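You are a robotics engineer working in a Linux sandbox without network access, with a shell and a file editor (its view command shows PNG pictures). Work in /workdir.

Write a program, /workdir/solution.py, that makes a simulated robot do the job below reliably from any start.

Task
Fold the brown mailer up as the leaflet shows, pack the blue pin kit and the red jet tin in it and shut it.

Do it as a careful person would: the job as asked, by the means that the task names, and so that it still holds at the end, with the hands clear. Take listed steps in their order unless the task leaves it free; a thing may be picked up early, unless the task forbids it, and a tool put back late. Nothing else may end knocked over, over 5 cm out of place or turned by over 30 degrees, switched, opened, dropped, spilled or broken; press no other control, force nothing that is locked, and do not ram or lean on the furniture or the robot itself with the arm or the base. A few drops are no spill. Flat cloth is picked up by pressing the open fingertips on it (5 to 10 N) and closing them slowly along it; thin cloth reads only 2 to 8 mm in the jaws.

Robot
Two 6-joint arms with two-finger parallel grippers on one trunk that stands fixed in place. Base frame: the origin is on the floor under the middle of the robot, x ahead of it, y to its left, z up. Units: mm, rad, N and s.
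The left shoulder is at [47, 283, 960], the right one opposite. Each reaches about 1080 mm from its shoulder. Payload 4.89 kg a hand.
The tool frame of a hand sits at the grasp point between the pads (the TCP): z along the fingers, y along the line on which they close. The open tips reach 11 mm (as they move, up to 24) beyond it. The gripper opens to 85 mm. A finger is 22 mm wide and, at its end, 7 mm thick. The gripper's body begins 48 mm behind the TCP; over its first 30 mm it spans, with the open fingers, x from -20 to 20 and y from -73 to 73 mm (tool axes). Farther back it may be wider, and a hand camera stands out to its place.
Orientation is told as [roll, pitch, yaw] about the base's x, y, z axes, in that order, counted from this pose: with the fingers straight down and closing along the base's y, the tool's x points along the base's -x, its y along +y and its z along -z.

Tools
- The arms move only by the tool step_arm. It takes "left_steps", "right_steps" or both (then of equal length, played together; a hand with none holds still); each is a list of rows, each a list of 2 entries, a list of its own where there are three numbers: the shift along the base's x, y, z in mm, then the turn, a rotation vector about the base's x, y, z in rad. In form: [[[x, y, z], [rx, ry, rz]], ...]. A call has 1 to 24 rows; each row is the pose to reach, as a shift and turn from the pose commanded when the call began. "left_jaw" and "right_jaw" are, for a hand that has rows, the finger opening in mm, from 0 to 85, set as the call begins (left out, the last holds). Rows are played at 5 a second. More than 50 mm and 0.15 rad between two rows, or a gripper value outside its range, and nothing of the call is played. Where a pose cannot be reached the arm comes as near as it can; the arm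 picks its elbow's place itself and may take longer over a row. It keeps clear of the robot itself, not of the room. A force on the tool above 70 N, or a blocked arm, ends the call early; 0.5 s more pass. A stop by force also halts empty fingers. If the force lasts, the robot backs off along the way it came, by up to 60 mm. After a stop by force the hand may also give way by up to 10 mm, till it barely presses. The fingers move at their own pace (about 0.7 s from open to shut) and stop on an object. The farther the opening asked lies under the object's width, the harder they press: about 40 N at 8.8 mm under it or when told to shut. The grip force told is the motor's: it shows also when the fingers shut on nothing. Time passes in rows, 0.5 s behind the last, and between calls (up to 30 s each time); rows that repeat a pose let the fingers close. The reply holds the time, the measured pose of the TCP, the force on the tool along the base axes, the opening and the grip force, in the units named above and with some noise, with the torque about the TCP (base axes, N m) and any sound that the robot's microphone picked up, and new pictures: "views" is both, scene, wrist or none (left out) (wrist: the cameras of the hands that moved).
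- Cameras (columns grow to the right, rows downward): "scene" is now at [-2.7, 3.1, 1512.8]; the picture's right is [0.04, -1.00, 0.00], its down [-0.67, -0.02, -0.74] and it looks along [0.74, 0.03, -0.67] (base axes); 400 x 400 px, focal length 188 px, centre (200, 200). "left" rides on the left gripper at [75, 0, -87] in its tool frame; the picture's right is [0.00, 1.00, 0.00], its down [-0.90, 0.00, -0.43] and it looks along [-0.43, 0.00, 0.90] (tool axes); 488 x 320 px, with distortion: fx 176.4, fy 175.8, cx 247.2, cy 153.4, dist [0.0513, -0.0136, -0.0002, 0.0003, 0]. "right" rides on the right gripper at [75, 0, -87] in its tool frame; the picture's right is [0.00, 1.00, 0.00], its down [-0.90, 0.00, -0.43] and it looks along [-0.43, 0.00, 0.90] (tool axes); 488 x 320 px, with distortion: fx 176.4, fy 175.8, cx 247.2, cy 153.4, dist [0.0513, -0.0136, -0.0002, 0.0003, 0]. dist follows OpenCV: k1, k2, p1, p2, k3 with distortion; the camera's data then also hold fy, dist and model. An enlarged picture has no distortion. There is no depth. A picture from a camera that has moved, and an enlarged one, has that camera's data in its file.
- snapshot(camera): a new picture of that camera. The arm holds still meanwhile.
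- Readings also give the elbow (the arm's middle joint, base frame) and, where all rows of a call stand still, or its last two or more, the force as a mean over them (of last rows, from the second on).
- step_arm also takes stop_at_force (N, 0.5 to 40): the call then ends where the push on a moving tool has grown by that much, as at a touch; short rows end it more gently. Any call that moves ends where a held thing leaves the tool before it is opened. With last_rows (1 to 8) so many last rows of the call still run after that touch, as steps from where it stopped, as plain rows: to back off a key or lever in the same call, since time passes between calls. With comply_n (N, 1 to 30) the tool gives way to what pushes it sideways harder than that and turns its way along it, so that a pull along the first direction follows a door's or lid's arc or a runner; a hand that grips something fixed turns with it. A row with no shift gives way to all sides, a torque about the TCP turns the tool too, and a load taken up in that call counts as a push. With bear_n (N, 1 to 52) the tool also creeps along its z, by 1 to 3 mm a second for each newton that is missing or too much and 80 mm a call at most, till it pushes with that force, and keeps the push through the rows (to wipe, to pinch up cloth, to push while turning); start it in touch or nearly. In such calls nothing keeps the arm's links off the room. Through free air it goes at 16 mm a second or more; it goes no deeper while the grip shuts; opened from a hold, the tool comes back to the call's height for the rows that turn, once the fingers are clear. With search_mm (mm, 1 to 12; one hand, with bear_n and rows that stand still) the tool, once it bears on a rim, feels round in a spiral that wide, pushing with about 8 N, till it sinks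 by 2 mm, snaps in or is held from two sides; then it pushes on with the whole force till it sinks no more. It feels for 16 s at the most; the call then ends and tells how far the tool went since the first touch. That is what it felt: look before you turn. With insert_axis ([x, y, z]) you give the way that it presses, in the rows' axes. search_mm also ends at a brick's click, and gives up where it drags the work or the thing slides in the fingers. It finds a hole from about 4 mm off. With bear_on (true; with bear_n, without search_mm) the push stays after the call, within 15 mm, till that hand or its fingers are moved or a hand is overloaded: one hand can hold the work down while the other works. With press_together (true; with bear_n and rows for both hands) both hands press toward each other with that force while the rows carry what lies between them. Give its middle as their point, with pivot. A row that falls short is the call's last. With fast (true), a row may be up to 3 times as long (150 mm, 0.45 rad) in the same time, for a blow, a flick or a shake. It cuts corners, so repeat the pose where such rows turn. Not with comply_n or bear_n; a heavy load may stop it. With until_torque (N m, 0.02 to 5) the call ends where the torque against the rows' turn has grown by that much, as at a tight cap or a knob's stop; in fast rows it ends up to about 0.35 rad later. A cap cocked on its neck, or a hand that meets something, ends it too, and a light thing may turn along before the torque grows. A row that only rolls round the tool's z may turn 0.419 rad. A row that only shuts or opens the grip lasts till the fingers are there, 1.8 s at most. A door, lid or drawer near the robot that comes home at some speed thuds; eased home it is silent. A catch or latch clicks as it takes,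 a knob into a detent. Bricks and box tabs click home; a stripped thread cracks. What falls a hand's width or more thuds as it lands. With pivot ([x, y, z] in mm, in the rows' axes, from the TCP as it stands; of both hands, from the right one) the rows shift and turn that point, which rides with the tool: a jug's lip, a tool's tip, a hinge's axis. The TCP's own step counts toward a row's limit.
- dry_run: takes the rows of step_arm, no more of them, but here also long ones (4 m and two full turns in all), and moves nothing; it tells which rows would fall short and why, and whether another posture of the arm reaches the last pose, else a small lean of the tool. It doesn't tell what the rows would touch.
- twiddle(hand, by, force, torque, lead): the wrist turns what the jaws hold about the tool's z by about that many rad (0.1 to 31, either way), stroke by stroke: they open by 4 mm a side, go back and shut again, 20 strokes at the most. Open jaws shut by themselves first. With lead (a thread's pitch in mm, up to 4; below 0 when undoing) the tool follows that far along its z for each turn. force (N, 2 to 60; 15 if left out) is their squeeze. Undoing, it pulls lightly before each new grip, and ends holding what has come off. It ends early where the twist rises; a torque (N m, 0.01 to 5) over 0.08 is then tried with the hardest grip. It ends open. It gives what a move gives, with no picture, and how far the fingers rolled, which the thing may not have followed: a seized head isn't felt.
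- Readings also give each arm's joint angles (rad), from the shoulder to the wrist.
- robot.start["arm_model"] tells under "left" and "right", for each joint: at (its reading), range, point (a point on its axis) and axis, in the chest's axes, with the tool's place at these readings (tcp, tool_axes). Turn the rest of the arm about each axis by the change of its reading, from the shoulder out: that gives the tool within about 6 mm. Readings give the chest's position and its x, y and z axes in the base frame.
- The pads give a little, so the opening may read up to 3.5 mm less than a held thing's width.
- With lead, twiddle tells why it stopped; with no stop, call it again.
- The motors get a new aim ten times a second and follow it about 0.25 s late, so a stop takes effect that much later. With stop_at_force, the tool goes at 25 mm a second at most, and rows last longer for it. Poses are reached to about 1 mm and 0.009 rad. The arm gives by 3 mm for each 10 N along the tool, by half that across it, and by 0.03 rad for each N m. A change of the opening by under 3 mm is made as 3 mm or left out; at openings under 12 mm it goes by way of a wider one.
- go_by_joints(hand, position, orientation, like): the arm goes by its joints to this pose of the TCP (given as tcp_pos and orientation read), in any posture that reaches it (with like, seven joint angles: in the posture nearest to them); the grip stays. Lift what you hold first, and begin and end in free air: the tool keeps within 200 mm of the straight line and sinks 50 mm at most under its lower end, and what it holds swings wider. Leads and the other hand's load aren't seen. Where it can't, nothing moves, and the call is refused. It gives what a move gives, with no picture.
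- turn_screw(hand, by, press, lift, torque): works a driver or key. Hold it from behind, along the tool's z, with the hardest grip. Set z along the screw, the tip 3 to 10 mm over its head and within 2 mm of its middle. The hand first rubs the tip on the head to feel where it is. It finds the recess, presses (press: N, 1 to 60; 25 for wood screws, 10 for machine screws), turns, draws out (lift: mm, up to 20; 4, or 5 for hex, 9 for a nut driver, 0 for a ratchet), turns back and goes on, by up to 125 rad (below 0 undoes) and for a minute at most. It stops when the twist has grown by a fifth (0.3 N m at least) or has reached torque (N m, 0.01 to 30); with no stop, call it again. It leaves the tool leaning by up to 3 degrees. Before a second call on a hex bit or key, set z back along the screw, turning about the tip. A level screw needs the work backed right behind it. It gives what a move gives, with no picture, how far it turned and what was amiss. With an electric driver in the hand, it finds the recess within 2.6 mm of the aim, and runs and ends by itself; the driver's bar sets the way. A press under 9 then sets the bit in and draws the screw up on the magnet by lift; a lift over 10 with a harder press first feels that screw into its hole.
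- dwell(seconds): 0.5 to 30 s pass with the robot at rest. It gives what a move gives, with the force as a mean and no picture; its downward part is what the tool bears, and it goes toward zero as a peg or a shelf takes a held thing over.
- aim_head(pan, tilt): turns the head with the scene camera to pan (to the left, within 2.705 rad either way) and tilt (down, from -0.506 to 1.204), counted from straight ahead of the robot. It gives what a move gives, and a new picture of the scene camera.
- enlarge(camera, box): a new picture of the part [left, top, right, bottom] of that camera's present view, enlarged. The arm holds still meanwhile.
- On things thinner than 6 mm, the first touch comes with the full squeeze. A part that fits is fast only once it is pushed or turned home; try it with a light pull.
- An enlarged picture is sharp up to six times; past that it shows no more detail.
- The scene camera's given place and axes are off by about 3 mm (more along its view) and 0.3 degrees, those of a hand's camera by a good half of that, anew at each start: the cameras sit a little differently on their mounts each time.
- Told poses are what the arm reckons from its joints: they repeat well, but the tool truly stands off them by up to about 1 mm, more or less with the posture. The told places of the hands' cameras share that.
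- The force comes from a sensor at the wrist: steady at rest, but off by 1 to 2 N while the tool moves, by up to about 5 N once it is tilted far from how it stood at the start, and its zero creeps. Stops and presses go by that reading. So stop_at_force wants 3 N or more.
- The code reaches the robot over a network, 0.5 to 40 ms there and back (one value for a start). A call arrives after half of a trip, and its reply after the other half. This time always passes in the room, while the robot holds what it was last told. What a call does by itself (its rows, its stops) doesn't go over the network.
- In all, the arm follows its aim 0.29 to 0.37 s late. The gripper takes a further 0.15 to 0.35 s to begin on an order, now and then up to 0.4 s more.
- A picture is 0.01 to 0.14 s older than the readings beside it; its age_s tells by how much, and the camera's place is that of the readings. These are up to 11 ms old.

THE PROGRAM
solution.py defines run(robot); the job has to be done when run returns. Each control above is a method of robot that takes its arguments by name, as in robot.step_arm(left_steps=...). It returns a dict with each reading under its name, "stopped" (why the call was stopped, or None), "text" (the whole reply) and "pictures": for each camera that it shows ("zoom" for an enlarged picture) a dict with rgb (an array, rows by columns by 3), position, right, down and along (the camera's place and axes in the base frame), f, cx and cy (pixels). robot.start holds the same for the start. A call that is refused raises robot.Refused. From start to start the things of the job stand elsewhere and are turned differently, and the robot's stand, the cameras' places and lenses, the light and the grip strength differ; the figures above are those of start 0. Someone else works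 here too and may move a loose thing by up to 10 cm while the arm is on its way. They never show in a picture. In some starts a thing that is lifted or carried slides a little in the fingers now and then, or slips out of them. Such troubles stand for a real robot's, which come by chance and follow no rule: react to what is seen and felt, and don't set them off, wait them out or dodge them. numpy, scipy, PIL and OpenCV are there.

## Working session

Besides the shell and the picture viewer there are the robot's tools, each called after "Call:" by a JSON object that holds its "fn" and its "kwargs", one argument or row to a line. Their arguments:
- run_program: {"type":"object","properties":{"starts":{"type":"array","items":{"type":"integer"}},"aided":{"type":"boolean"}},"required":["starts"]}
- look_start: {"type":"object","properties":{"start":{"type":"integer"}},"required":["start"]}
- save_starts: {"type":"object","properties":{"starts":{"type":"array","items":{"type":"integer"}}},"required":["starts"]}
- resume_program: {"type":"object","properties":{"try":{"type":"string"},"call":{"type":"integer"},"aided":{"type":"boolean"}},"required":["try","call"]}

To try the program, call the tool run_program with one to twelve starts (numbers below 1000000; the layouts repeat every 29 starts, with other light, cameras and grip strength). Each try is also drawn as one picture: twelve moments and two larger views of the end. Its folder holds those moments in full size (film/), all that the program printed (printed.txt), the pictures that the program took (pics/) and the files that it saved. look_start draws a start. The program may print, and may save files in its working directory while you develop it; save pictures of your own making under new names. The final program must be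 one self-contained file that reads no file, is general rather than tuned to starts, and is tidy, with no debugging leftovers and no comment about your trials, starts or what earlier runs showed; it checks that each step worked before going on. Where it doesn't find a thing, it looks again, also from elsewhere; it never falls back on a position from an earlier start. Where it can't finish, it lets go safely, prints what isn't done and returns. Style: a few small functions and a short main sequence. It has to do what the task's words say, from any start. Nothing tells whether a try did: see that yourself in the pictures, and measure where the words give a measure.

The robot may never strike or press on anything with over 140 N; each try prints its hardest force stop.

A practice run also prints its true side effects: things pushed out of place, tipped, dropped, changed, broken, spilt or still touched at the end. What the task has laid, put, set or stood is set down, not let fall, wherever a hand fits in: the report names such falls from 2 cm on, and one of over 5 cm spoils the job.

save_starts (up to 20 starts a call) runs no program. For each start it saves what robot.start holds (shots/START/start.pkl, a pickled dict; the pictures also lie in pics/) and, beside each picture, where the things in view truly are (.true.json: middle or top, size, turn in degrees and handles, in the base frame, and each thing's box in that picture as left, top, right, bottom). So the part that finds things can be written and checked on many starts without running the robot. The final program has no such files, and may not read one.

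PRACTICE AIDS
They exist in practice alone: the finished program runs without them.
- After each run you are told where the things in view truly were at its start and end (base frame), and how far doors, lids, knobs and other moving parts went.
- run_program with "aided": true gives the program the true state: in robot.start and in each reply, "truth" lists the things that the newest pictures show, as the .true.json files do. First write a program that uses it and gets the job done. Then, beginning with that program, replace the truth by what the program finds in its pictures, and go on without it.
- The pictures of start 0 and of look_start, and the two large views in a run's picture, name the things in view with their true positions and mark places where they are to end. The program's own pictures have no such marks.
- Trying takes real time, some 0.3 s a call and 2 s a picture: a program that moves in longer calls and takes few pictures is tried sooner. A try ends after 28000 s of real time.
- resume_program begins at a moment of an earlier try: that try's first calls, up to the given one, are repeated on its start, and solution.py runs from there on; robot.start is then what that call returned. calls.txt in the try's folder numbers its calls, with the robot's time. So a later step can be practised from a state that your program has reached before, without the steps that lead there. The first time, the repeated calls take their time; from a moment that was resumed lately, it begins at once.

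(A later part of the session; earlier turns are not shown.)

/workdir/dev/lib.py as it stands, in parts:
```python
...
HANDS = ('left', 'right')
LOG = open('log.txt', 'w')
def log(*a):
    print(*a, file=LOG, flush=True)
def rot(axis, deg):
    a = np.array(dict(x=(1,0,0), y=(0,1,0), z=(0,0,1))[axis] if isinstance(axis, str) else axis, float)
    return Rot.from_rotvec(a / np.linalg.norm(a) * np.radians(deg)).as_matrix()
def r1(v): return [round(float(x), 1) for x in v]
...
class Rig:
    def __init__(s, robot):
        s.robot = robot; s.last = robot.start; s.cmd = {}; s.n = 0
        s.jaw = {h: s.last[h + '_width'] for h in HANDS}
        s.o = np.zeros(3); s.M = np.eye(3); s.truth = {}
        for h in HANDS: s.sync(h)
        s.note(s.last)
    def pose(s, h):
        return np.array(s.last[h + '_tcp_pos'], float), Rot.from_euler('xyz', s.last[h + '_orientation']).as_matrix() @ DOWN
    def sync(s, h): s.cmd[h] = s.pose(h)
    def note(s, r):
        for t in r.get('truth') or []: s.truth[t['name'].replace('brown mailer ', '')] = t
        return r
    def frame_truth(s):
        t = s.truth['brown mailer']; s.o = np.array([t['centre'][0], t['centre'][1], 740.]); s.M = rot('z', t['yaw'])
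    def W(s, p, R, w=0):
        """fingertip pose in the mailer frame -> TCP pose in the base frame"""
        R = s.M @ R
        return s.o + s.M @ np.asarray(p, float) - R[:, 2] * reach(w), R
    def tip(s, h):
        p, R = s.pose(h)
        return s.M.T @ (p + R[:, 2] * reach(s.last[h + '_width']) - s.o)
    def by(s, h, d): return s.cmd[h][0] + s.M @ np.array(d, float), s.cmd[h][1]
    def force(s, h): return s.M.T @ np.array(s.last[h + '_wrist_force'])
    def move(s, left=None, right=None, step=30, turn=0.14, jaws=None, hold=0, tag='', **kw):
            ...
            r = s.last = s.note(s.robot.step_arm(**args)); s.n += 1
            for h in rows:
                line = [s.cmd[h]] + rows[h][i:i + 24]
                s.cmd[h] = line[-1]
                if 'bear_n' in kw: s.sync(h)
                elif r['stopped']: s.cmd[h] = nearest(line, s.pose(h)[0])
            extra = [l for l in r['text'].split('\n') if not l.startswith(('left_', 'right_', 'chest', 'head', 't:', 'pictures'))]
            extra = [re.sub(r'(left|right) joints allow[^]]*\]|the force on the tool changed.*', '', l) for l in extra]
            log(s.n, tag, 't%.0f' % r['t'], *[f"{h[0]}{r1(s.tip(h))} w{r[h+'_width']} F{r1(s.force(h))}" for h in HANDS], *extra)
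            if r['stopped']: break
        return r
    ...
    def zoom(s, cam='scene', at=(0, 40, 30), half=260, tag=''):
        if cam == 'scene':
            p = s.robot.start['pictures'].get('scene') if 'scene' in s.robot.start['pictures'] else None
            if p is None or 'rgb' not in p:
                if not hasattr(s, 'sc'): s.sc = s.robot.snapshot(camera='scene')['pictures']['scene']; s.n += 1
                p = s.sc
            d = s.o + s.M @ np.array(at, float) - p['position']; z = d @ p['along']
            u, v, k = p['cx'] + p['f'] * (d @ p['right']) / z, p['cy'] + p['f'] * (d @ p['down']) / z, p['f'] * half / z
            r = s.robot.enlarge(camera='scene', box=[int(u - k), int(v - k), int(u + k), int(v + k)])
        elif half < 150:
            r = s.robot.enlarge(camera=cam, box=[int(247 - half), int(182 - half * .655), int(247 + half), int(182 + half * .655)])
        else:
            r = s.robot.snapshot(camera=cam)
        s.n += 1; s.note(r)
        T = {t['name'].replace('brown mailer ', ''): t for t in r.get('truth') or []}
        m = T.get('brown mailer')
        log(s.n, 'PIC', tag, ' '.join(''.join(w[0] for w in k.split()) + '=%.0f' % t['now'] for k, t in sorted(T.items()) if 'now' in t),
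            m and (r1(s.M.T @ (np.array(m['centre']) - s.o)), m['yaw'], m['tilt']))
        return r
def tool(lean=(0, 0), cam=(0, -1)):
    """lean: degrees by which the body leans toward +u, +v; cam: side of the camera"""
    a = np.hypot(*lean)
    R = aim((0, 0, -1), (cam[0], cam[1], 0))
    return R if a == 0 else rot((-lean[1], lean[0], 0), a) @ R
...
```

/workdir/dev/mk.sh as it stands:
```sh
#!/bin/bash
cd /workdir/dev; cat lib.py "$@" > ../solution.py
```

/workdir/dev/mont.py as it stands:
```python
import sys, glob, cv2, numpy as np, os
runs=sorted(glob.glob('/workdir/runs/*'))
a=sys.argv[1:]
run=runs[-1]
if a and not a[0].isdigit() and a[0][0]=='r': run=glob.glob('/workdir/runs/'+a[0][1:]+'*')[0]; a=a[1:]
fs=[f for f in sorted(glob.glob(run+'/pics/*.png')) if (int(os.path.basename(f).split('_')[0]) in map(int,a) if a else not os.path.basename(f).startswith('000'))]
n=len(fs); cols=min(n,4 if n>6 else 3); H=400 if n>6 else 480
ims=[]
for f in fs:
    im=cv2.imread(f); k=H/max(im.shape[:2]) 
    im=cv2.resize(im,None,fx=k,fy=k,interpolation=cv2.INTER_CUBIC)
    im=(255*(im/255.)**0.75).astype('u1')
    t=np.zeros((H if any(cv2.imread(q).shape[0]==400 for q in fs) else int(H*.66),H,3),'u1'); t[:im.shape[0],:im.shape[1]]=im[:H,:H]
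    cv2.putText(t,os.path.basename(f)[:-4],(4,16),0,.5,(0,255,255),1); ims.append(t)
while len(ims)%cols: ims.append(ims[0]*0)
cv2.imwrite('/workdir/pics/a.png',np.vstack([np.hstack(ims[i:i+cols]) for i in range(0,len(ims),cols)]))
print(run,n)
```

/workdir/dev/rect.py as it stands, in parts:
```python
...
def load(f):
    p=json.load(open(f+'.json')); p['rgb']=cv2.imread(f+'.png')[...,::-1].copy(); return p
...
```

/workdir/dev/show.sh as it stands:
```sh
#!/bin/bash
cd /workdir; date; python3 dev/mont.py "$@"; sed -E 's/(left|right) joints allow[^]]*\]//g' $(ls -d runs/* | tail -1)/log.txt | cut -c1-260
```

View /workdir/pics/a.png

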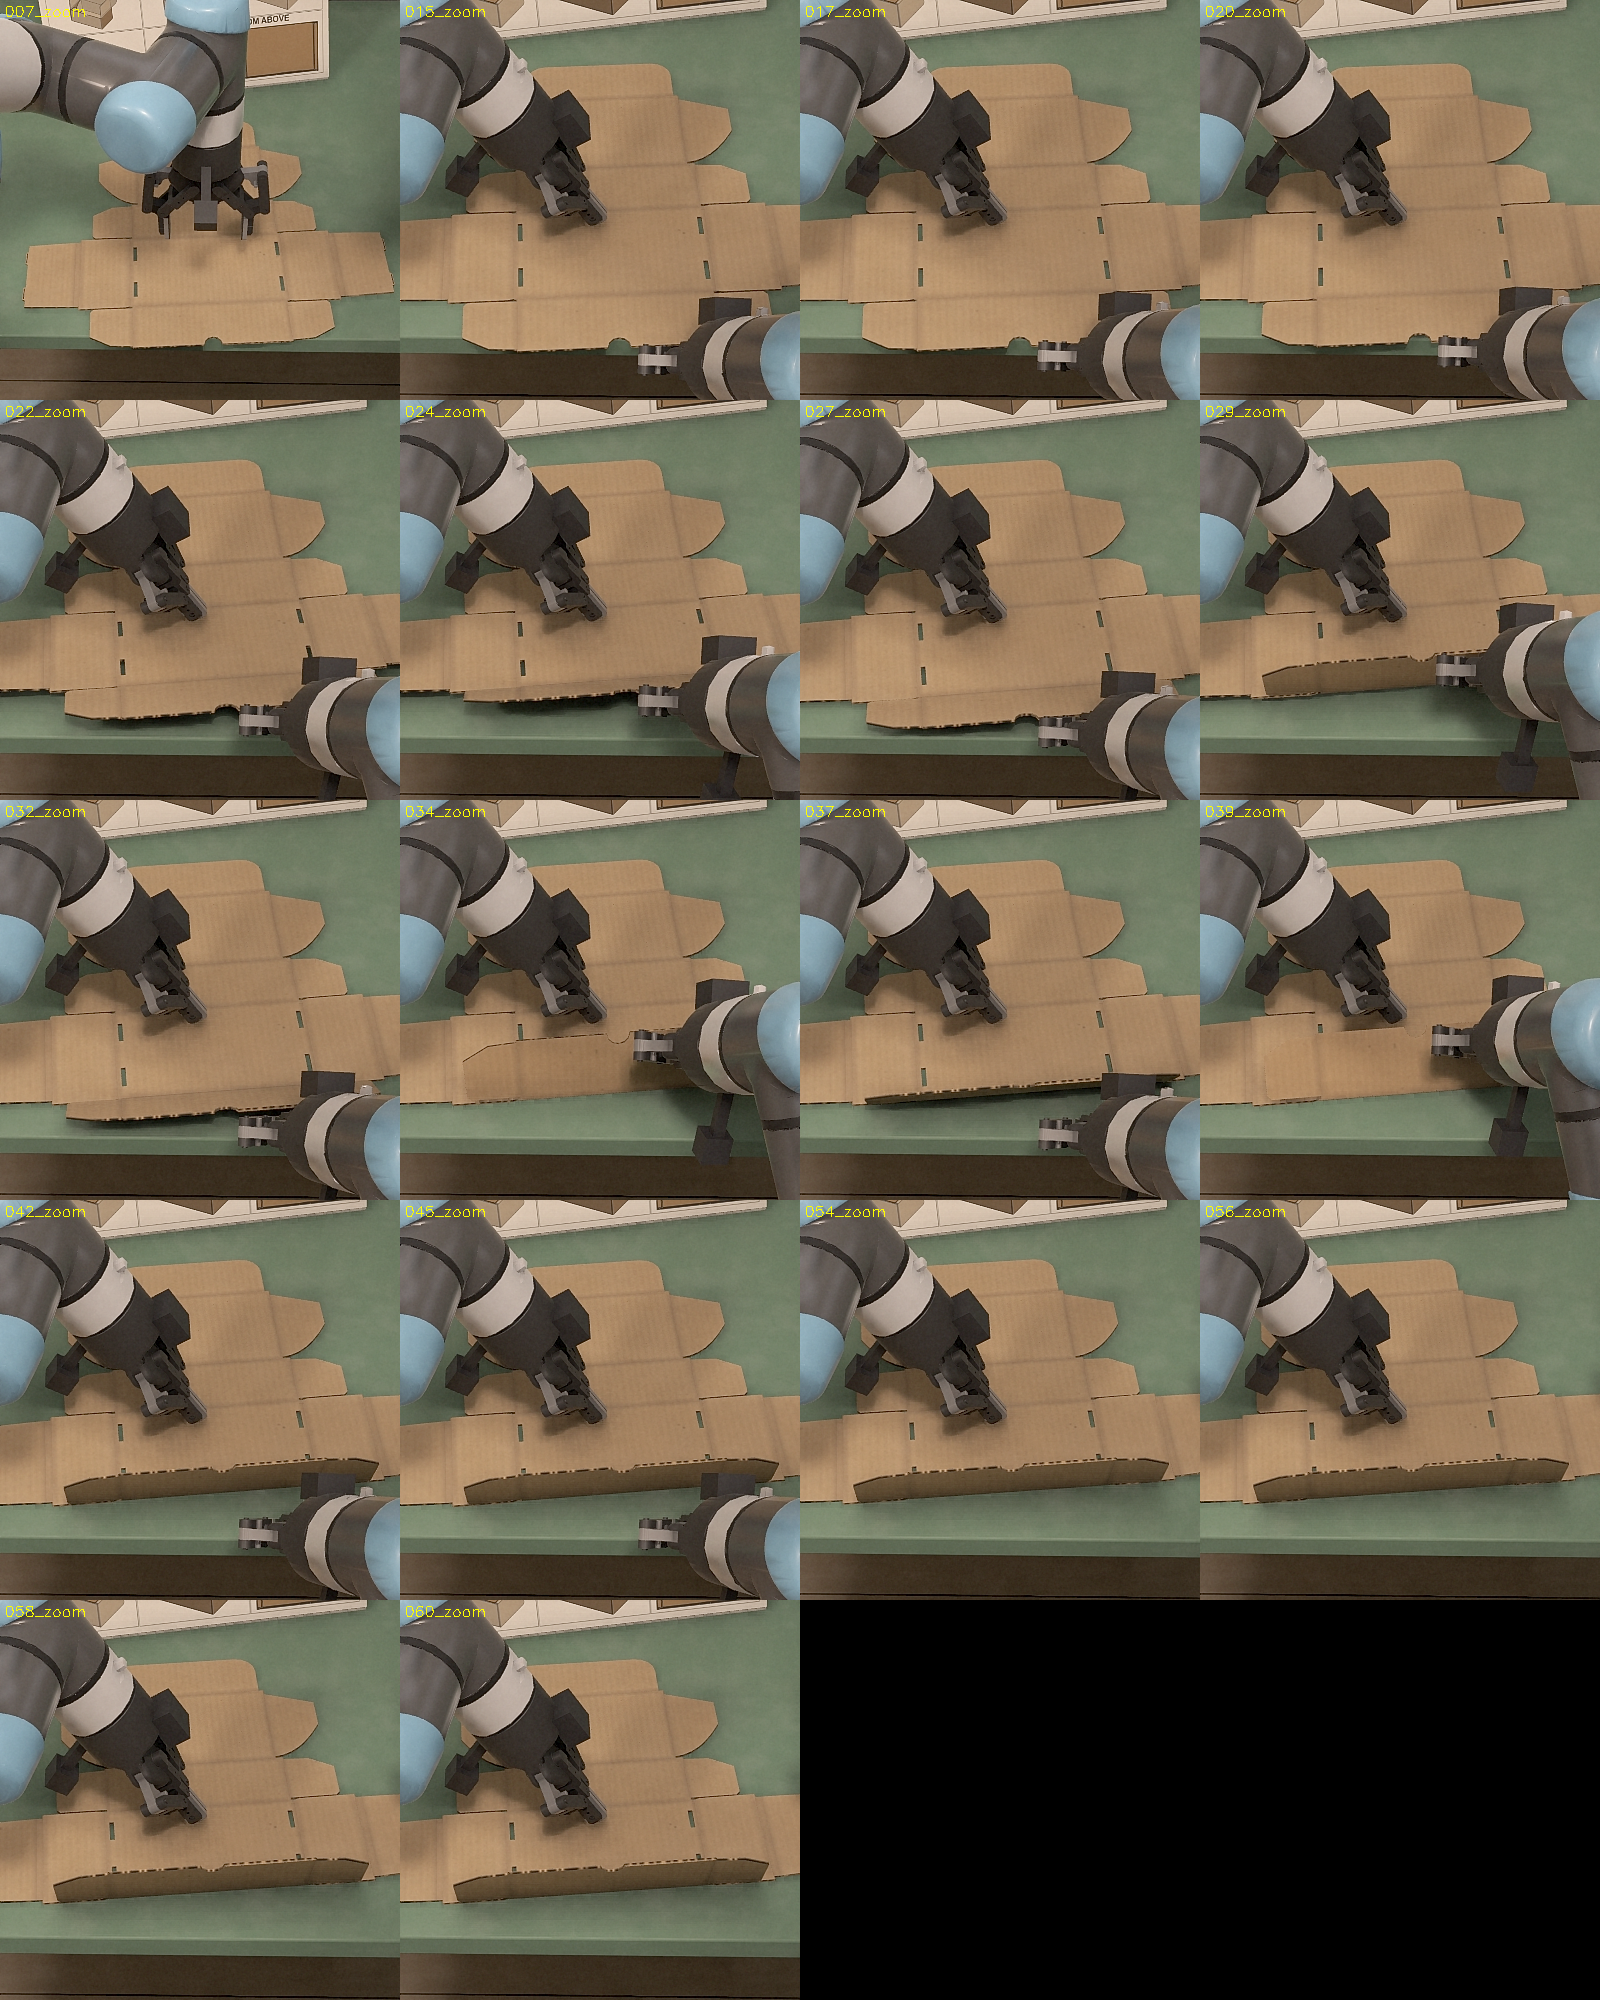

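```bash
cd /workdir; python3 - <<'EOF'
s=open('dev/lib.py').read()
s=s.replace("""        s.note(s.last)
""","""        s.note(s.last)
    def set_frame(s, x, y, yaw): s.o = np.array([x, y, 740.]); s.M = rot('z', yaw)
""")
s=s.replace("""p = s.robot.start['pictures'].get('scene') if""","""p = s.robot.start['pictures'].get('scene') if""")
s=s.replace("""' '.join(''.join(w[0] for w in k.split()) + '=%.0f' % t['now'] for k, t in sorted(T.items()) if 'now' in t),""","""' '.join(''.join(w[0] for w in k.split()) + '=%.0f' % t['now'] for k, t in sorted(T.items()) if abs(t.get('now', 0)) > 1.5),""")
s=s.replace("""*[f"{h[0]}{r1(s.tip(h))} w{r[h+'_width']} F{r1(s.force(h))}" for h in HANDS]""","""*[(f"{h[0]}{r1(s.tip(h))} w{r[h+'_width']:.0f} " if h in rows else h[0]) + f"F{r1(s.force(h))}" for h in HANDS]""")
s=s.replace("""    print(*a, file=LOG, flush=True)""","""    print(' '.join(map(str, a)).replace(', ', ','), file=LOG, flush=True)""")
open('dev/lib.py','w').write(s)
EOF
cat > dev/e3.py <<'EOF'
def run(robot):
    g = Rig(robot); g.frame_truth(); W = g.W
    RR = tool((15, -10)); U = 60
    def at(a, r=48):
        a = np.radians(a); d = np.array([0, -np.cos(a), np.sin(a)]); n = np.array([0, np.sin(a), np.cos(a)])
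        s = 11 * abs(RR[:, 0] @ n) + 7 * abs(RR[:, 1] @ n)
        return W(np.array([U, -56.5, 1.5]) + r * d - n * (s + 1.5), RR)
    g.move(right=[at(137)], step=10, hold=3); g.zoom(half=200)
    robot.dwell(seconds=25); g.zoom(half=200)
    g.move(right=[at(b) for b in range(130, 50, -10)], step=10, hold=3); g.zoom(half=200, tag='free')
    for a in (150, 160, 170, 180):
        g.move(right=[at(b) for b in range(70, a + 1, 10)], step=10, hold=3); g.zoom(half=200)
        g.move(right=[at(b) for b in range(a - 10, 50, -10)], step=10, hold=3); g.zoom(half=200, tag='free')
    g.move(right=[W((U, -150, 60), RR), W((U, -150, 120), RR)])
    RR = tool(cam=(1, 0))
    g.move(right=[W((250, 0, 120), RR), W((250, 0, 8), RR)], step=40, hold=2)
    g.move(right=[W((250, 0, -6), RR)], step=2, stop_at_force=4, tag='table')
    z0 = g.tip('right')[2]
    g.sync('left')
    g.move(left=[g.by('left', (0, 0, -7))], right=[W((243, 0, z0), RR)], hold=1)
    g.move(right=[W((237.5, 0, z0), RR)], step=2, hold=2, tag='push')
    for k in range(4):
        g.move(right=[g.by('right', (-0.3 - 0.4 * k, 0, 5))], step=3, hold=2); g.zoom(half=200)
EOF
dev/mk.sh e3.py; sed -n 30,34p runs/010_start2/calls.txt
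```

```text
30 44.7 s enlarge
31 48.8 s step_arm
32 48.8 s enlarge
33 52.9 s step_arm
34 52.9 s enlarge
```

Call:
{"fn": "resume_program", "kwargs": {
  "try": "runs/010_start2",
  "call": 32,
  "aided": true
}}

```text
start 2: the program ran to its end; ended at 125 s after 36 calls; force stops 1, the hardest at 70 N; side effects: spares box is still touched; picture: runs/011_start2/film.png
truly, at the start (base frame, mm): brown mailer middle [708.0, 0.0, 741.0], turned -85.0 degrees; blue pin kit middle [789.0, 340.0, 749.0], turned -41.0 degrees; brown mailer inside top [712.0, 0.0, 743.0], turned -85.0 degrees; red jet tin middle [772.0, -315.0, 749.0], turned 118.0 degrees; brown mailer left inner wall middle [692.0, 199.0, 741.0], turned to 0.0 degrees (shut 90.0, open 0.0); brown mailer left wall top middle [695.0, 164.0, 741.0], turned to 0.0 degrees (shut 90.0, open 0.0); brown mailer left outer wall middle [698.0, 130.0, 741.0], turned to -0.0 degrees (shut 90.0, open 0.0); brown mailer left front ear middle [612.0, 113.0, 741.0], turned to -0.0 degrees (shut 90.0, open 0.0); brown mailer left back ear middle [785.0, 127.0, 741.0], turned to 0.0 degrees (shut 90.0, open 0.0); brown mailer left lid wing middle [874.0, 124.0, 741.0], turned to 0.0 degrees (shut 90.0, open 0.0); brown mailer right front ear middle [632.0, -127.0, 741.0], turned to -0.0 degrees (shut 90.0, open 0.0); brown mailer right inner wall middle [725.0, -198.0, 741.0], turned to 0.0 degrees (shut 90.0, open 0.0); brown mailer right wall top middle [722.0, -164.0, 741.0], turned to 0.0 degrees (shut 90.0, open 0.0); brown mailer right outer wall middle [719.0, -129.0, 741.0], turned to -0.0 degrees (shut 90.0, open 0.0); brown mailer front wall middle [621.0, -7.0, 741.0], turned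 to 0.0 degrees (shut 90.0, open 0.0); brown mailer back wall middle [796.0, 7.0, 741.0], turned to -0.0 degrees (shut 90.0, open 0.0)
truly, at the end (base frame, mm): brown mailer middle [710.0, 3.0, 741.0], turned -69.0 degrees; blue pin kit middle [789.0, 340.0, 749.0], turned -41.0 degrees; brown mailer inside top [714.0, 5.0, 743.0], turned -69.0 degrees; red jet tin middle [772.0, -315.0, 749.0], turned 118.0 degrees; brown mailer front wall middle [652.0, -19.0, 772.0], turned to 79.4 degrees (shut 90.0, open 0.0); brown mailer back wall middle [793.0, 35.0, 741.0], turned to 0.0 degrees (shut 90.0, open 0.0); brown mailer right front ear middle [695.0, -131.0, 771.0], turned to -1.1 degrees (shut 90.0, open 0.0); brown mailer left outer wall middle [664.0, 125.0, 741.0], turned to 0.0 degrees (shut 90.0, open 0.0); brown mailer left front ear middle [609.0, 93.0, 771.0], turned to -1.1 degrees (shut 90.0, open 0.0); brown mailer right inner wall middle [781.0, -183.0, 742.0], turned to -0.0 degrees (shut 90.0, open 0.0); brown mailer right wall top middle [769.0, -151.0, 742.0], turned to -0.0 degrees (shut 90.0, open 0.0); brown mailer left back ear middle [748.0, 146.0, 742.0], turned to 0.5 degrees (shut 90.0, open 0.0); brown mailer left wall top middle [651.0, 157.0, 742.0], turned to 0.0 degrees (shut 90.0, open 0.0); brown mailer right outer wall middle [757.0, -118.0, 742.0], turned to 0.0 degrees (shut 90.0, open 0.0); brown mailer right back ear middle [834.0, -78.0, 742.0], turned to 0.1 degrees (shut 90.0, open 0.0); brown mailer left inner wall middle [639.0, 189.0, 742.0], turned to -0.0 degrees (shut 90.0, open 0.0)
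truly, parts that move: brown mailer left inner wall turns from 90 (shut) to 0 (open) degrees: 0 at the start, 0 to 0 on the way, -0 at the end; brown mailer left wall top turns from 90 (shut) to 0 (open) degrees: 0 at the start, 0 to 0 on the way, 0 at the end; brown mailer left outer wall turns from 90 (shut) to 0 (open) degrees: -0 at the start, -0 to 1.3 on the way, 0 at the end; brown mailer left front ear turns from 90 (shut) to 0 (open) degrees: -0 at the start, -5.5 to 0.2 on the way, -1.1 at the end; brown mailer left back ear turns from 90 (shut) to 0 (open) degrees: 0 at the start, 0 to 0.5 on the way, 0.5 at the end; brown mailer left lid wing turns from 90 (shut) to 0 (open) degrees: 0 at the start, 0 to 0.2 on the way, 0.2 at the end; brown mailer right front ear turns from 90 (shut) to 0 (open) degrees: -0 at the start, -5.5 to -0 on the way, -1.1 at the end; brown mailer right inner wall turns from 90 (shut) to 0 (open) degrees: 0 at the start, 0 to 0 on the way, -0 at the end
```

```bash
/workdir/dev/show.sh
```

```text
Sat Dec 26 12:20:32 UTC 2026
/workdir/runs/011_start2 17
1  t51 lF[0.4,2.4,16.1] r[59.8,-27.3,39.3] w0 F[-2.1,-2.3,1.2] 
3 PIC  fw=135 lfe=-3 rfe=-3 ([0.1,1.0,1.0],-83.0,0)
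4 PIC  fw=135 lfe=-2 rfe=-2 ([1.1,0.9,1.0],-83.0,0)
5  t79 lF[0.4,1.7,16.3] r[60.1,-91.3,35.0] w0 F[-0.1,-0.1,0.5] 
6 PIC free fw=79 ([1.1,0.9,1.0],-83.0,0)
7  t82 lF[-1.2,-1.4,3.6] r[60.2,-22.9,38.0] w0 F[0.2,-0.6,3.7]  stops so far: 1,the hardest at 70 N stopped in row 11 (left hand): the force on the tool passed its limit at 70 N (the readings are from after the stop); the commanded pose is now the measured one
8 PIC  fw=136 lfe=-5 rfe=-5 ([1.4,3.9,1.0],-82.0,0)
9  t85 lF[-0.9,-0.6,2.9] r[60.1,-91.9,35.4] w0 F[-0.5,0.1,0.8]  stops so far: 1,the hardest at 70 N
10 PIC free fw=80 ([1.6,5.9,1.0],-81.0,0)
11  t89 lF[0.2,-0.7,1.7] r[60.1,-13.3,21.9] w0 F[0.7,-0.4,0.8]  stops so far: 1,the hardest at 70 N
12 PIC  fw=87 ([0.6,44.2,1.0],-70.0,0)
13  t92 lF[0.0,-0.8,2.1] r[60.1,-91.5,35.9] w0 F[0.2,0.4,0.3]  stops so far: 1,the hardest at 70 N
14 PIC free fw=80 ([0.6,44.2,1.0],-70.0,0)
15  t96 lF[0.1,-0.1,1.7] r[60.3,-10.2,13.5] w0 F[0.4,-2.3,4.1]  stops so far: 1,the hardest at 70 N
16 PIC  fw=82 ([-0.1,47.3,1.0],-69.0,0)
17  t100 lF[-0.3,-0.9,1.9] r[59.9,-91.5,35.8] w0 F[-0.1,0.2,0.5]  stops so far: 1,the hardest at 70 N
18 PIC free fw=80 ([-0.1,47.3,1.0],-69.0,0)
19  t105 lF[0.1,-0.7,1.1] r[59.7,-9.4,13.6] w0 F[-0.1,-7.8,18.3]  stops so far: 1,the hardest at 70 N
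20 PIC  fw=82 ([-0.1,47.3,2.0],-69.0,0)
21  t109 lF[0.3,-0.9,2.1] r[60.5,-92.0,35.7] w0 F[0.3,0.1,0.5]  stops so far: 1,the hardest at 70 N
22 PIC free fw=80 ([-0.1,47.3,1.0],-69.0,0)
23  t111 lF[-0.1,-0.6,1.9] r[60.3,-150.4,119.0] w0 F[0.4,-0.2,-0.5]  stops so far: 1,the hardest at 70 N
24  t115 lF[0.5,-1.2,1.9] r[250.3,-0.3,6.9] w0 F[-0.0,0.7,0.4]  stops so far: 1,the hardest at 70 N
25 table t116 lF[0.3,-0.8,1.4] r[250.2,-0.2,0.7] w0 F[0.0,0.4,0.8]  stops so far: 1,the hardest at 70 N stopped in row 6 (right hand): 
26  t118 l[-12.0,38.2,7.8] w0 F[-0.4,-4.2,15.1] r[242.9,-0.0,0.7] w0 F[0.6,-0.2,0.3]   stops so far: 1,the hardest at 70 N
27 push t119 lF[-0.9,-4.3,15.0] r[237.5,-0.5,0.6] w0 F[0.2,0.5,0.2]  stops so far: 1,the hardest at 70 N
28  t121 lF[-0.5,-4.1,15.2] r[237.6,-0.5,5.2] w0 F[-0.2,0.5,-0.4]  stops so far: 1,the hardest at 70 N
29 PIC  fw=79 ([-0.1,47.3,1.0],-69.0,0)
30  t122 lF[-0.3,-4.5,14.9] r[236.4,-0.3,10.7] w0 F[0.6,0.7,0.2]  stops so far: 1,the hardest at 70 N
31 PIC  fw=79 ([-0.1,47.3,1.0],-69.0,0)
32  t124 lF[-0.3,-3.9,15.1] r[235.6,-0.2,16.0] w0 F[0.9,0.8,-0.4]  stops so far: 1,the hardest at 70 N
33 PIC  fw=79 ([-0.1,47.3,1.0],-69.0,0)
34  t125 lF[-0.6,-4.1,15.1] r[234.5,-0.2,20.8] w0 F[0.2,0.5,-0.4]  stops so far: 1,the hardest at 70 N
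35 PIC  fw=79 ([-0.1,47.3,1.0],-69.0,0)
```

```bash
cd /workdir; cat > dev/model.py <<'EOF'
"""offline arm / hand model for reach and clearance checks"""
import pickle, numpy as np
from scipy.spatial.transform import Rotation as Rot
from scipy.spatial import cKDTree
from scipy.optimize import least_squares
AM = pickle.load(open('/workdir/shots/0/start.pkl', 'rb'))['arm_model']
IDX = [0, 1, 3, 4, 5, 6]
def fk(h, q):
    m = AM[h]; R = np.eye(3); t = np.zeros(3); pts = []
    for i, a in zip(IDX, q):
        p = np.array(m['point'][i]); Ri = Rot.from_rotvec(np.array(m['axis'][i]) * (a - m['at'][i])).as_matrix()
        pts.append(R @ p + t + (0, 0, 960))
        t = R @ (p - Ri @ p) + t; R = R @ Ri
    return R @ np.array(m['tcp']) + t + (0, 0, 960), R @ np.array(m['tool_axes']).T, pts
def home(h): return np.array(AM[h]['at'])[IDX]
def ik(h, p, R, q0):
    lo, hi = np.array(AM[h]['range'])[IDX].T
    def f(q):
        P, Q, _ = fk(h, q)
        return np.r_[P - p, 300 * Rot.from_matrix(Q @ R.T).as_rotvec(), 0.01 * (q - q0)]
    r = least_squares(f, np.clip(q0, lo + 1e-4, hi - 1e-4), bounds=(lo, hi), xtol=1e-5, ftol=1e-5, max_nfev=40)
    return r.x, np.linalg.norm(r.fun[:6])
def box(x, y, z, s=3):
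    g = [np.linspace(a, b, max(2, int(abs(b - a) / s) + 1)) for a, b in (x, y, z)]
    P = np.stack(np.meshgrid(*g, indexing='ij'), -1); m = np.ones(P.shape[:3], bool); m[1:-1, 1:-1, 1:-1] = False
    return P[m]
def link(a, b, r, hx):
    a, b = np.array(a, float), np.array(b, float); L = np.linalg.norm(b - a); d = (b - a) / L; n = np.array([-d[1], d[0]])
    P = box((-hx, hx), (-r * .8, L + r * .8), (-r, r)); yz = a + P[:, 1:2] * d + P[:, 2:3] * n
    return np.c_[P[:, 0], yz]
def cyl(r, z0, z1):
    a, z = np.meshgrid(np.linspace(0, 2 * np.pi, 40), np.arange(z0, z1, 6.)); return np.c_[r * np.cos(a.ravel()), r * np.sin(a.ravel()), z.ravel()]
_c = {}
def hand(w):
    """dict of point clouds in the tool frame"""
    w = round(w)
    if w in _c: return _c[w]
    Z = 138.4; s = np.arcsin((w / 2 - 5.6) / 57.5); t = np.radians(40) - s
    J = np.array([13.2 + 57.5 * np.sin(s), 60.9 + 57.5 * np.cos(s) - Z]); C = J + (18, -6.5); tip = J[1] + 44.5
    D = np.array([30.6, 54.9 - Z]); K = D + (31.5 * np.cos(t) + 4.1 * np.sin(t), 31.5 * np.sin(t) - 4.1 * np.cos(t))
    pad = box((-11, 11), (w / 2, w / 2 + 7.3), (tip - 37.5, tip), 1.8)
    back = box((-7.5, 7.5), (w / 2 + 7, w / 2 + 14), (tip - 37, tip - 17))
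    links = np.vstack([link((w / 2 + 10, tip - 33), C, 5, 7.5), link(J, C, 6, 13), link(C, K, 6, 11), link(K, D, 6, 10), link((13.2, 60.9 - Z), J, 6, 19.5)])
    two = lambda P: np.vstack([P, P * (1, -1, 1)])
    body = np.vstack([box((-30, 30), (-42, 42), (-100, -68), 5), cyl(38, -160, -90), cyl(42, -285, -160), box((-58, -36), (-18, 18), (-165, -125), 5)])
    cam = np.vstack([box((65, 100), (-14, 14), (-118, -82), 4), box((36, 85), (-5, 5), (-140, -110), 5)])
    _c[w] = dict(pad=two(pad), link=two(np.vstack([back, links])), body=body, cam=cam)
    return _c[w]
def cloud(p, R, w): return {k: P @ R.T + p for k, P in hand(w).items()}
def caps(h, q):
    _, R, P = fk(h, q); ax = Rot.from_rotvec(np.array(AM[h]['axis'][0]) * (q[0] - AM[h]['at'][0])).apply(AM[h]['axis'][1]) * (1 if h == 'left' else -1)
    e = P[2] - ax * 131
    u = (P[5] - P[4]); w3 = P[5] - R[:, 2] * 100; d5 = (w3 - P[4]) / np.linalg.norm(w3 - P[4])
    return [(P[1], e, 55), (e, P[2], 58), (P[2], P[3], 42), (P[3] + ax * 20, P[4], 42), (P[4] - d5 * 25, w3, 42)]
def seg(c, n=12): return [(a + (b - a) * t, r) for a, b, r in c for t in np.linspace(0, 1, n)]
def gap(A, B):
    return min((cKDTree(P).query(Q)[0].min(), k, l) for k, P in A.items() for l, Q in B.items())
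def armgap(ca, B):
    S = seg(ca); T = cKDTree(np.vstack(list(B.values())))
    return min(T.query(p)[0] - r for p, r in S)
def armarm(ca, cb):
    A, B = seg(ca), seg(cb); return min(np.linalg.norm(p - q) - r - s for p, r in A for q, s in B)
EOF
cat > dev/e4.py <<'EOF'
def run(robot):
    g = Rig(robot); g.frame_truth(); W = g.W
    RD = tool(cam=(0, -1))
    for w, F, d, a in ((85, 15, (-40, 0), 0), (85, 15, (0, 0), -30), (85, 30, (0, 0), 30), (85, 30, (0, 40), 0), (0, 15, (0, -40), 0), (85, 3, (0, 0), -30)):
        g.move(left=[W((0, 40, 60), RD, w), W((0, 40, 8), RD, w)], jaws={'left': w}, step=40, hold=2)
        g.move(left=[g.by('left', (0, 0, -25))], step=2, stop_at_force=4, tag='pin')
        g.move(left=[g.by('left', (0, 0, -0.3 * F))], hold=1)
        g.move(left=[(g.cmd['left'][0] + (*d, 0), rot('z', a) @ g.cmd['left'][1])], step=8, turn=0.08, hold=1, tag='drag %s %s' % (d, a))
        g.move(left=[g.by('left', (0, 0, 60))], hold=1)
        g.zoom('left'); g.frame_truth()
EOF
dev/mk.sh e4.py
```

```text
(no output)
```

Call:
{"fn": "run_program", "kwargs": {
  "starts": [12],
  "aided": true
}}

```text
start 12: the program ran to its end; ended at 47 s after 36 calls; force stops 0; side effects: none; picture: runs/012_start12/film.png
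truly, at the start (base frame, mm): brown mailer middle [701.0, -48.0, 741.0], turned -80.0 degrees; blue pin kit middle [718.0, 384.0, 749.0], turned 70.0 degrees; brown mailer inside top [705.0, -47.0, 743.0], turned -80.0 degrees; red jet tin middle [703.0, -376.0, 749.0], turned -49.0 degrees; brown mailer left inner wall middle [667.0, 148.0, 741.0], turned to 0.0 degrees (shut 90.0, open 0.0); brown mailer left wall top middle [673.0, 114.0, 741.0], turned to 0.0 degrees (shut 90.0, open 0.0); brown mailer left outer wall middle [679.0, 80.0, 741.0], turned to -0.0 degrees (shut 90.0, open 0.0); brown mailer left front ear middle [595.0, 55.0, 741.0], turned to -0.0 degrees (shut 90.0, open 0.0); brown mailer right front ear middle [637.0, -181.0, 741.0], turned to -0.0 degrees (shut 90.0, open 0.0); brown mailer left back ear middle [766.0, 85.0, 741.0], turned to 0.0 degrees (shut 90.0, open 0.0); brown mailer right wall top middle [730.0, -210.0, 741.0], turned to 0.0 degrees (shut 90.0, open 0.0); brown mailer right outer wall middle [724.0, -176.0, 741.0], turned to -0.0 degrees (shut 90.0, open 0.0); brown mailer right inner wall middle [736.0, -244.0, 741.0], turned to 0.0 degrees (shut 90.0, open 0.0); brown mailer front wall middle [615.0, -63.0, 741.0], turned to 0.0 degrees (shut 90.0, open 0.0); brown mailer left lid wing middle [854.0, 91.0, 741.0], turned to 0.0 degrees (shut 90.0, open 0.0); brown mailer right back ear middle [807.0, -151.0, 741.0], turned to 0.0 degrees (shut 90.0, open 0.0)
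truly, at the end (base frame, mm): brown mailer middle [673.0, -47.0, 741.0], turned -81.0 degrees; blue pin kit middle [718.0, 384.0, 749.0], turned 70.0 degrees; brown mailer inside top [677.0, -47.0, 743.0], turned -81.0 degrees; red jet tin middle [703.0, -376.0, 749.0], turned -49.0 degrees; brown mailer back wall middle [760.0, -33.0, 741.0], turned to 0.0 degrees (shut 90.0, open 0.0); brown mailer right back ear middle [778.0, -152.0, 742.0], turned to 0.0 degrees (shut 90.0, open 0.0); brown mailer front wall middle [587.0, -61.0, 742.0], turned to 0.2 degrees (shut 90.0, open 0.0); brown mailer left back ear middle [740.0, 85.0, 742.0], turned to 0.3 degrees (shut 90.0, open 0.0); brown mailer lid middle [845.0, -20.0, 742.0], turned to 0.0 degrees (shut 90.0, open 0.0); brown mailer right outer wall middle [694.0, -176.0, 742.0], turned to 0.1 degrees (shut 90.0, open 0.0); brown mailer left outer wall middle [652.0, 81.0, 742.0], turned to 0.0 degrees (shut 90.0, open 0.0); brown mailer right wall top middle [699.0, -210.0, 742.0], turned to -0.0 degrees (shut 90.0, open 0.0); brown mailer left wall top middle [647.0, 115.0, 742.0], turned to 0.0 degrees (shut 90.0, open 0.0); brown mailer right lid wing middle [863.0, -128.0, 742.0], turned to 0.4 degrees (shut 90.0, open 0.0); brown mailer right front ear middle [607.0, -180.0, 742.0], turned to 0.0 degrees (shut 90.0, open 0.0); brown mailer left lid wing middle [828.0, 89.0, 742.0], turned to 0.1 degrees (shut 90.0, open 0.0)
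truly, parts that move: brown mailer left inner wall turns from 90 (shut) to 0 (open) degrees: 0 at the start, 0 to 0 on the way, 0 at the end; brown mailer left wall top turns from 90 (shut) to 0 (open) degrees: 0 at the start, 0 to 0 on the way, 0 at the end; brown mailer left outer wall turns from 90 (shut) to 0 (open) degrees: -0 at the start, -0 to -0 on the way, 0 at the end; brown mailer left front ear turns from 90 (shut) to 0 (open) degrees: -0 at the start, -0 to 0.2 on the way, 0.2 at the end; brown mailer right front ear turns from 90 (shut) to 0 (open) degrees: -0 at the start, -0 to -0 on the way, 0 at the end; brown mailer left back ear turns from 90 (shut) to 0 (open) degrees: 0 at the start, 0 to 0.3 on the way, 0.3 at the end; brown mailer right wall top turns from 90 (shut) to 0 (open) degrees: 0 at the start, 0 to 0 on the way, -0 at the end; brown mailer right outer wall turns from 90 (shut) to 0 (open) degrees: -0 at the start, -0 to 0.5 on the way, 0.1 at the end
```

```bash
/workdir/dev/show.sh | grep -E 'drag|PIC|UTC'
```

```text
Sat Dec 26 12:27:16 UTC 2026
4 drag (-40,0) 0 t8 l[-6.6,2.1,2.5] w86 F[-0.0,2.6,7.0] rF[0.2,-0.3,0.3] 
6 PIC   ([-3.2,-29.9,1.0],-80.0,0)
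10 drag (0,0) -30 t15 l[0.5,40.6,2.8] w86 F[0.7,-0.1,6.9] rF[-0.7,-0.6,0.3] 
12 PIC   ([-1.2,-0.8,1.0],-81.0,0)
16 drag (0,0) 30 t24 l[0.3,41.3,0.1] w88 F[-0.9,-0.3,11.9] rF[0.2,-0.5,0.6] 
18 PIC   ([0.0,0.0,2.0],-81.0,0)
22 drag (0,40) 0 t31 l[-36.7,46.3,1.7] w87 F[5.0,-2.4,13.9] rF[-0.6,-0.5,0.3] 
24 PIC   ([-22.4,5.6,1.0],-81.0,0)
28 drag (0,-40) 0 t38 l[38.2,34.7,2.8] w0 F[-5.0,1.0,10.2] rF[0.1,-0.2,0.1] 
30 PIC   ([22.0,-1.5,1.0],-81.0,0)
34 drag (0,0) -30 t46 l[0.7,39.8,3.0] w85 F[-0.0,-0.1,2.7] rF[-0.0,-0.3,0.1] 
36 PIC   ([-1.1,-0.8,1.0],-81.0,0)
```

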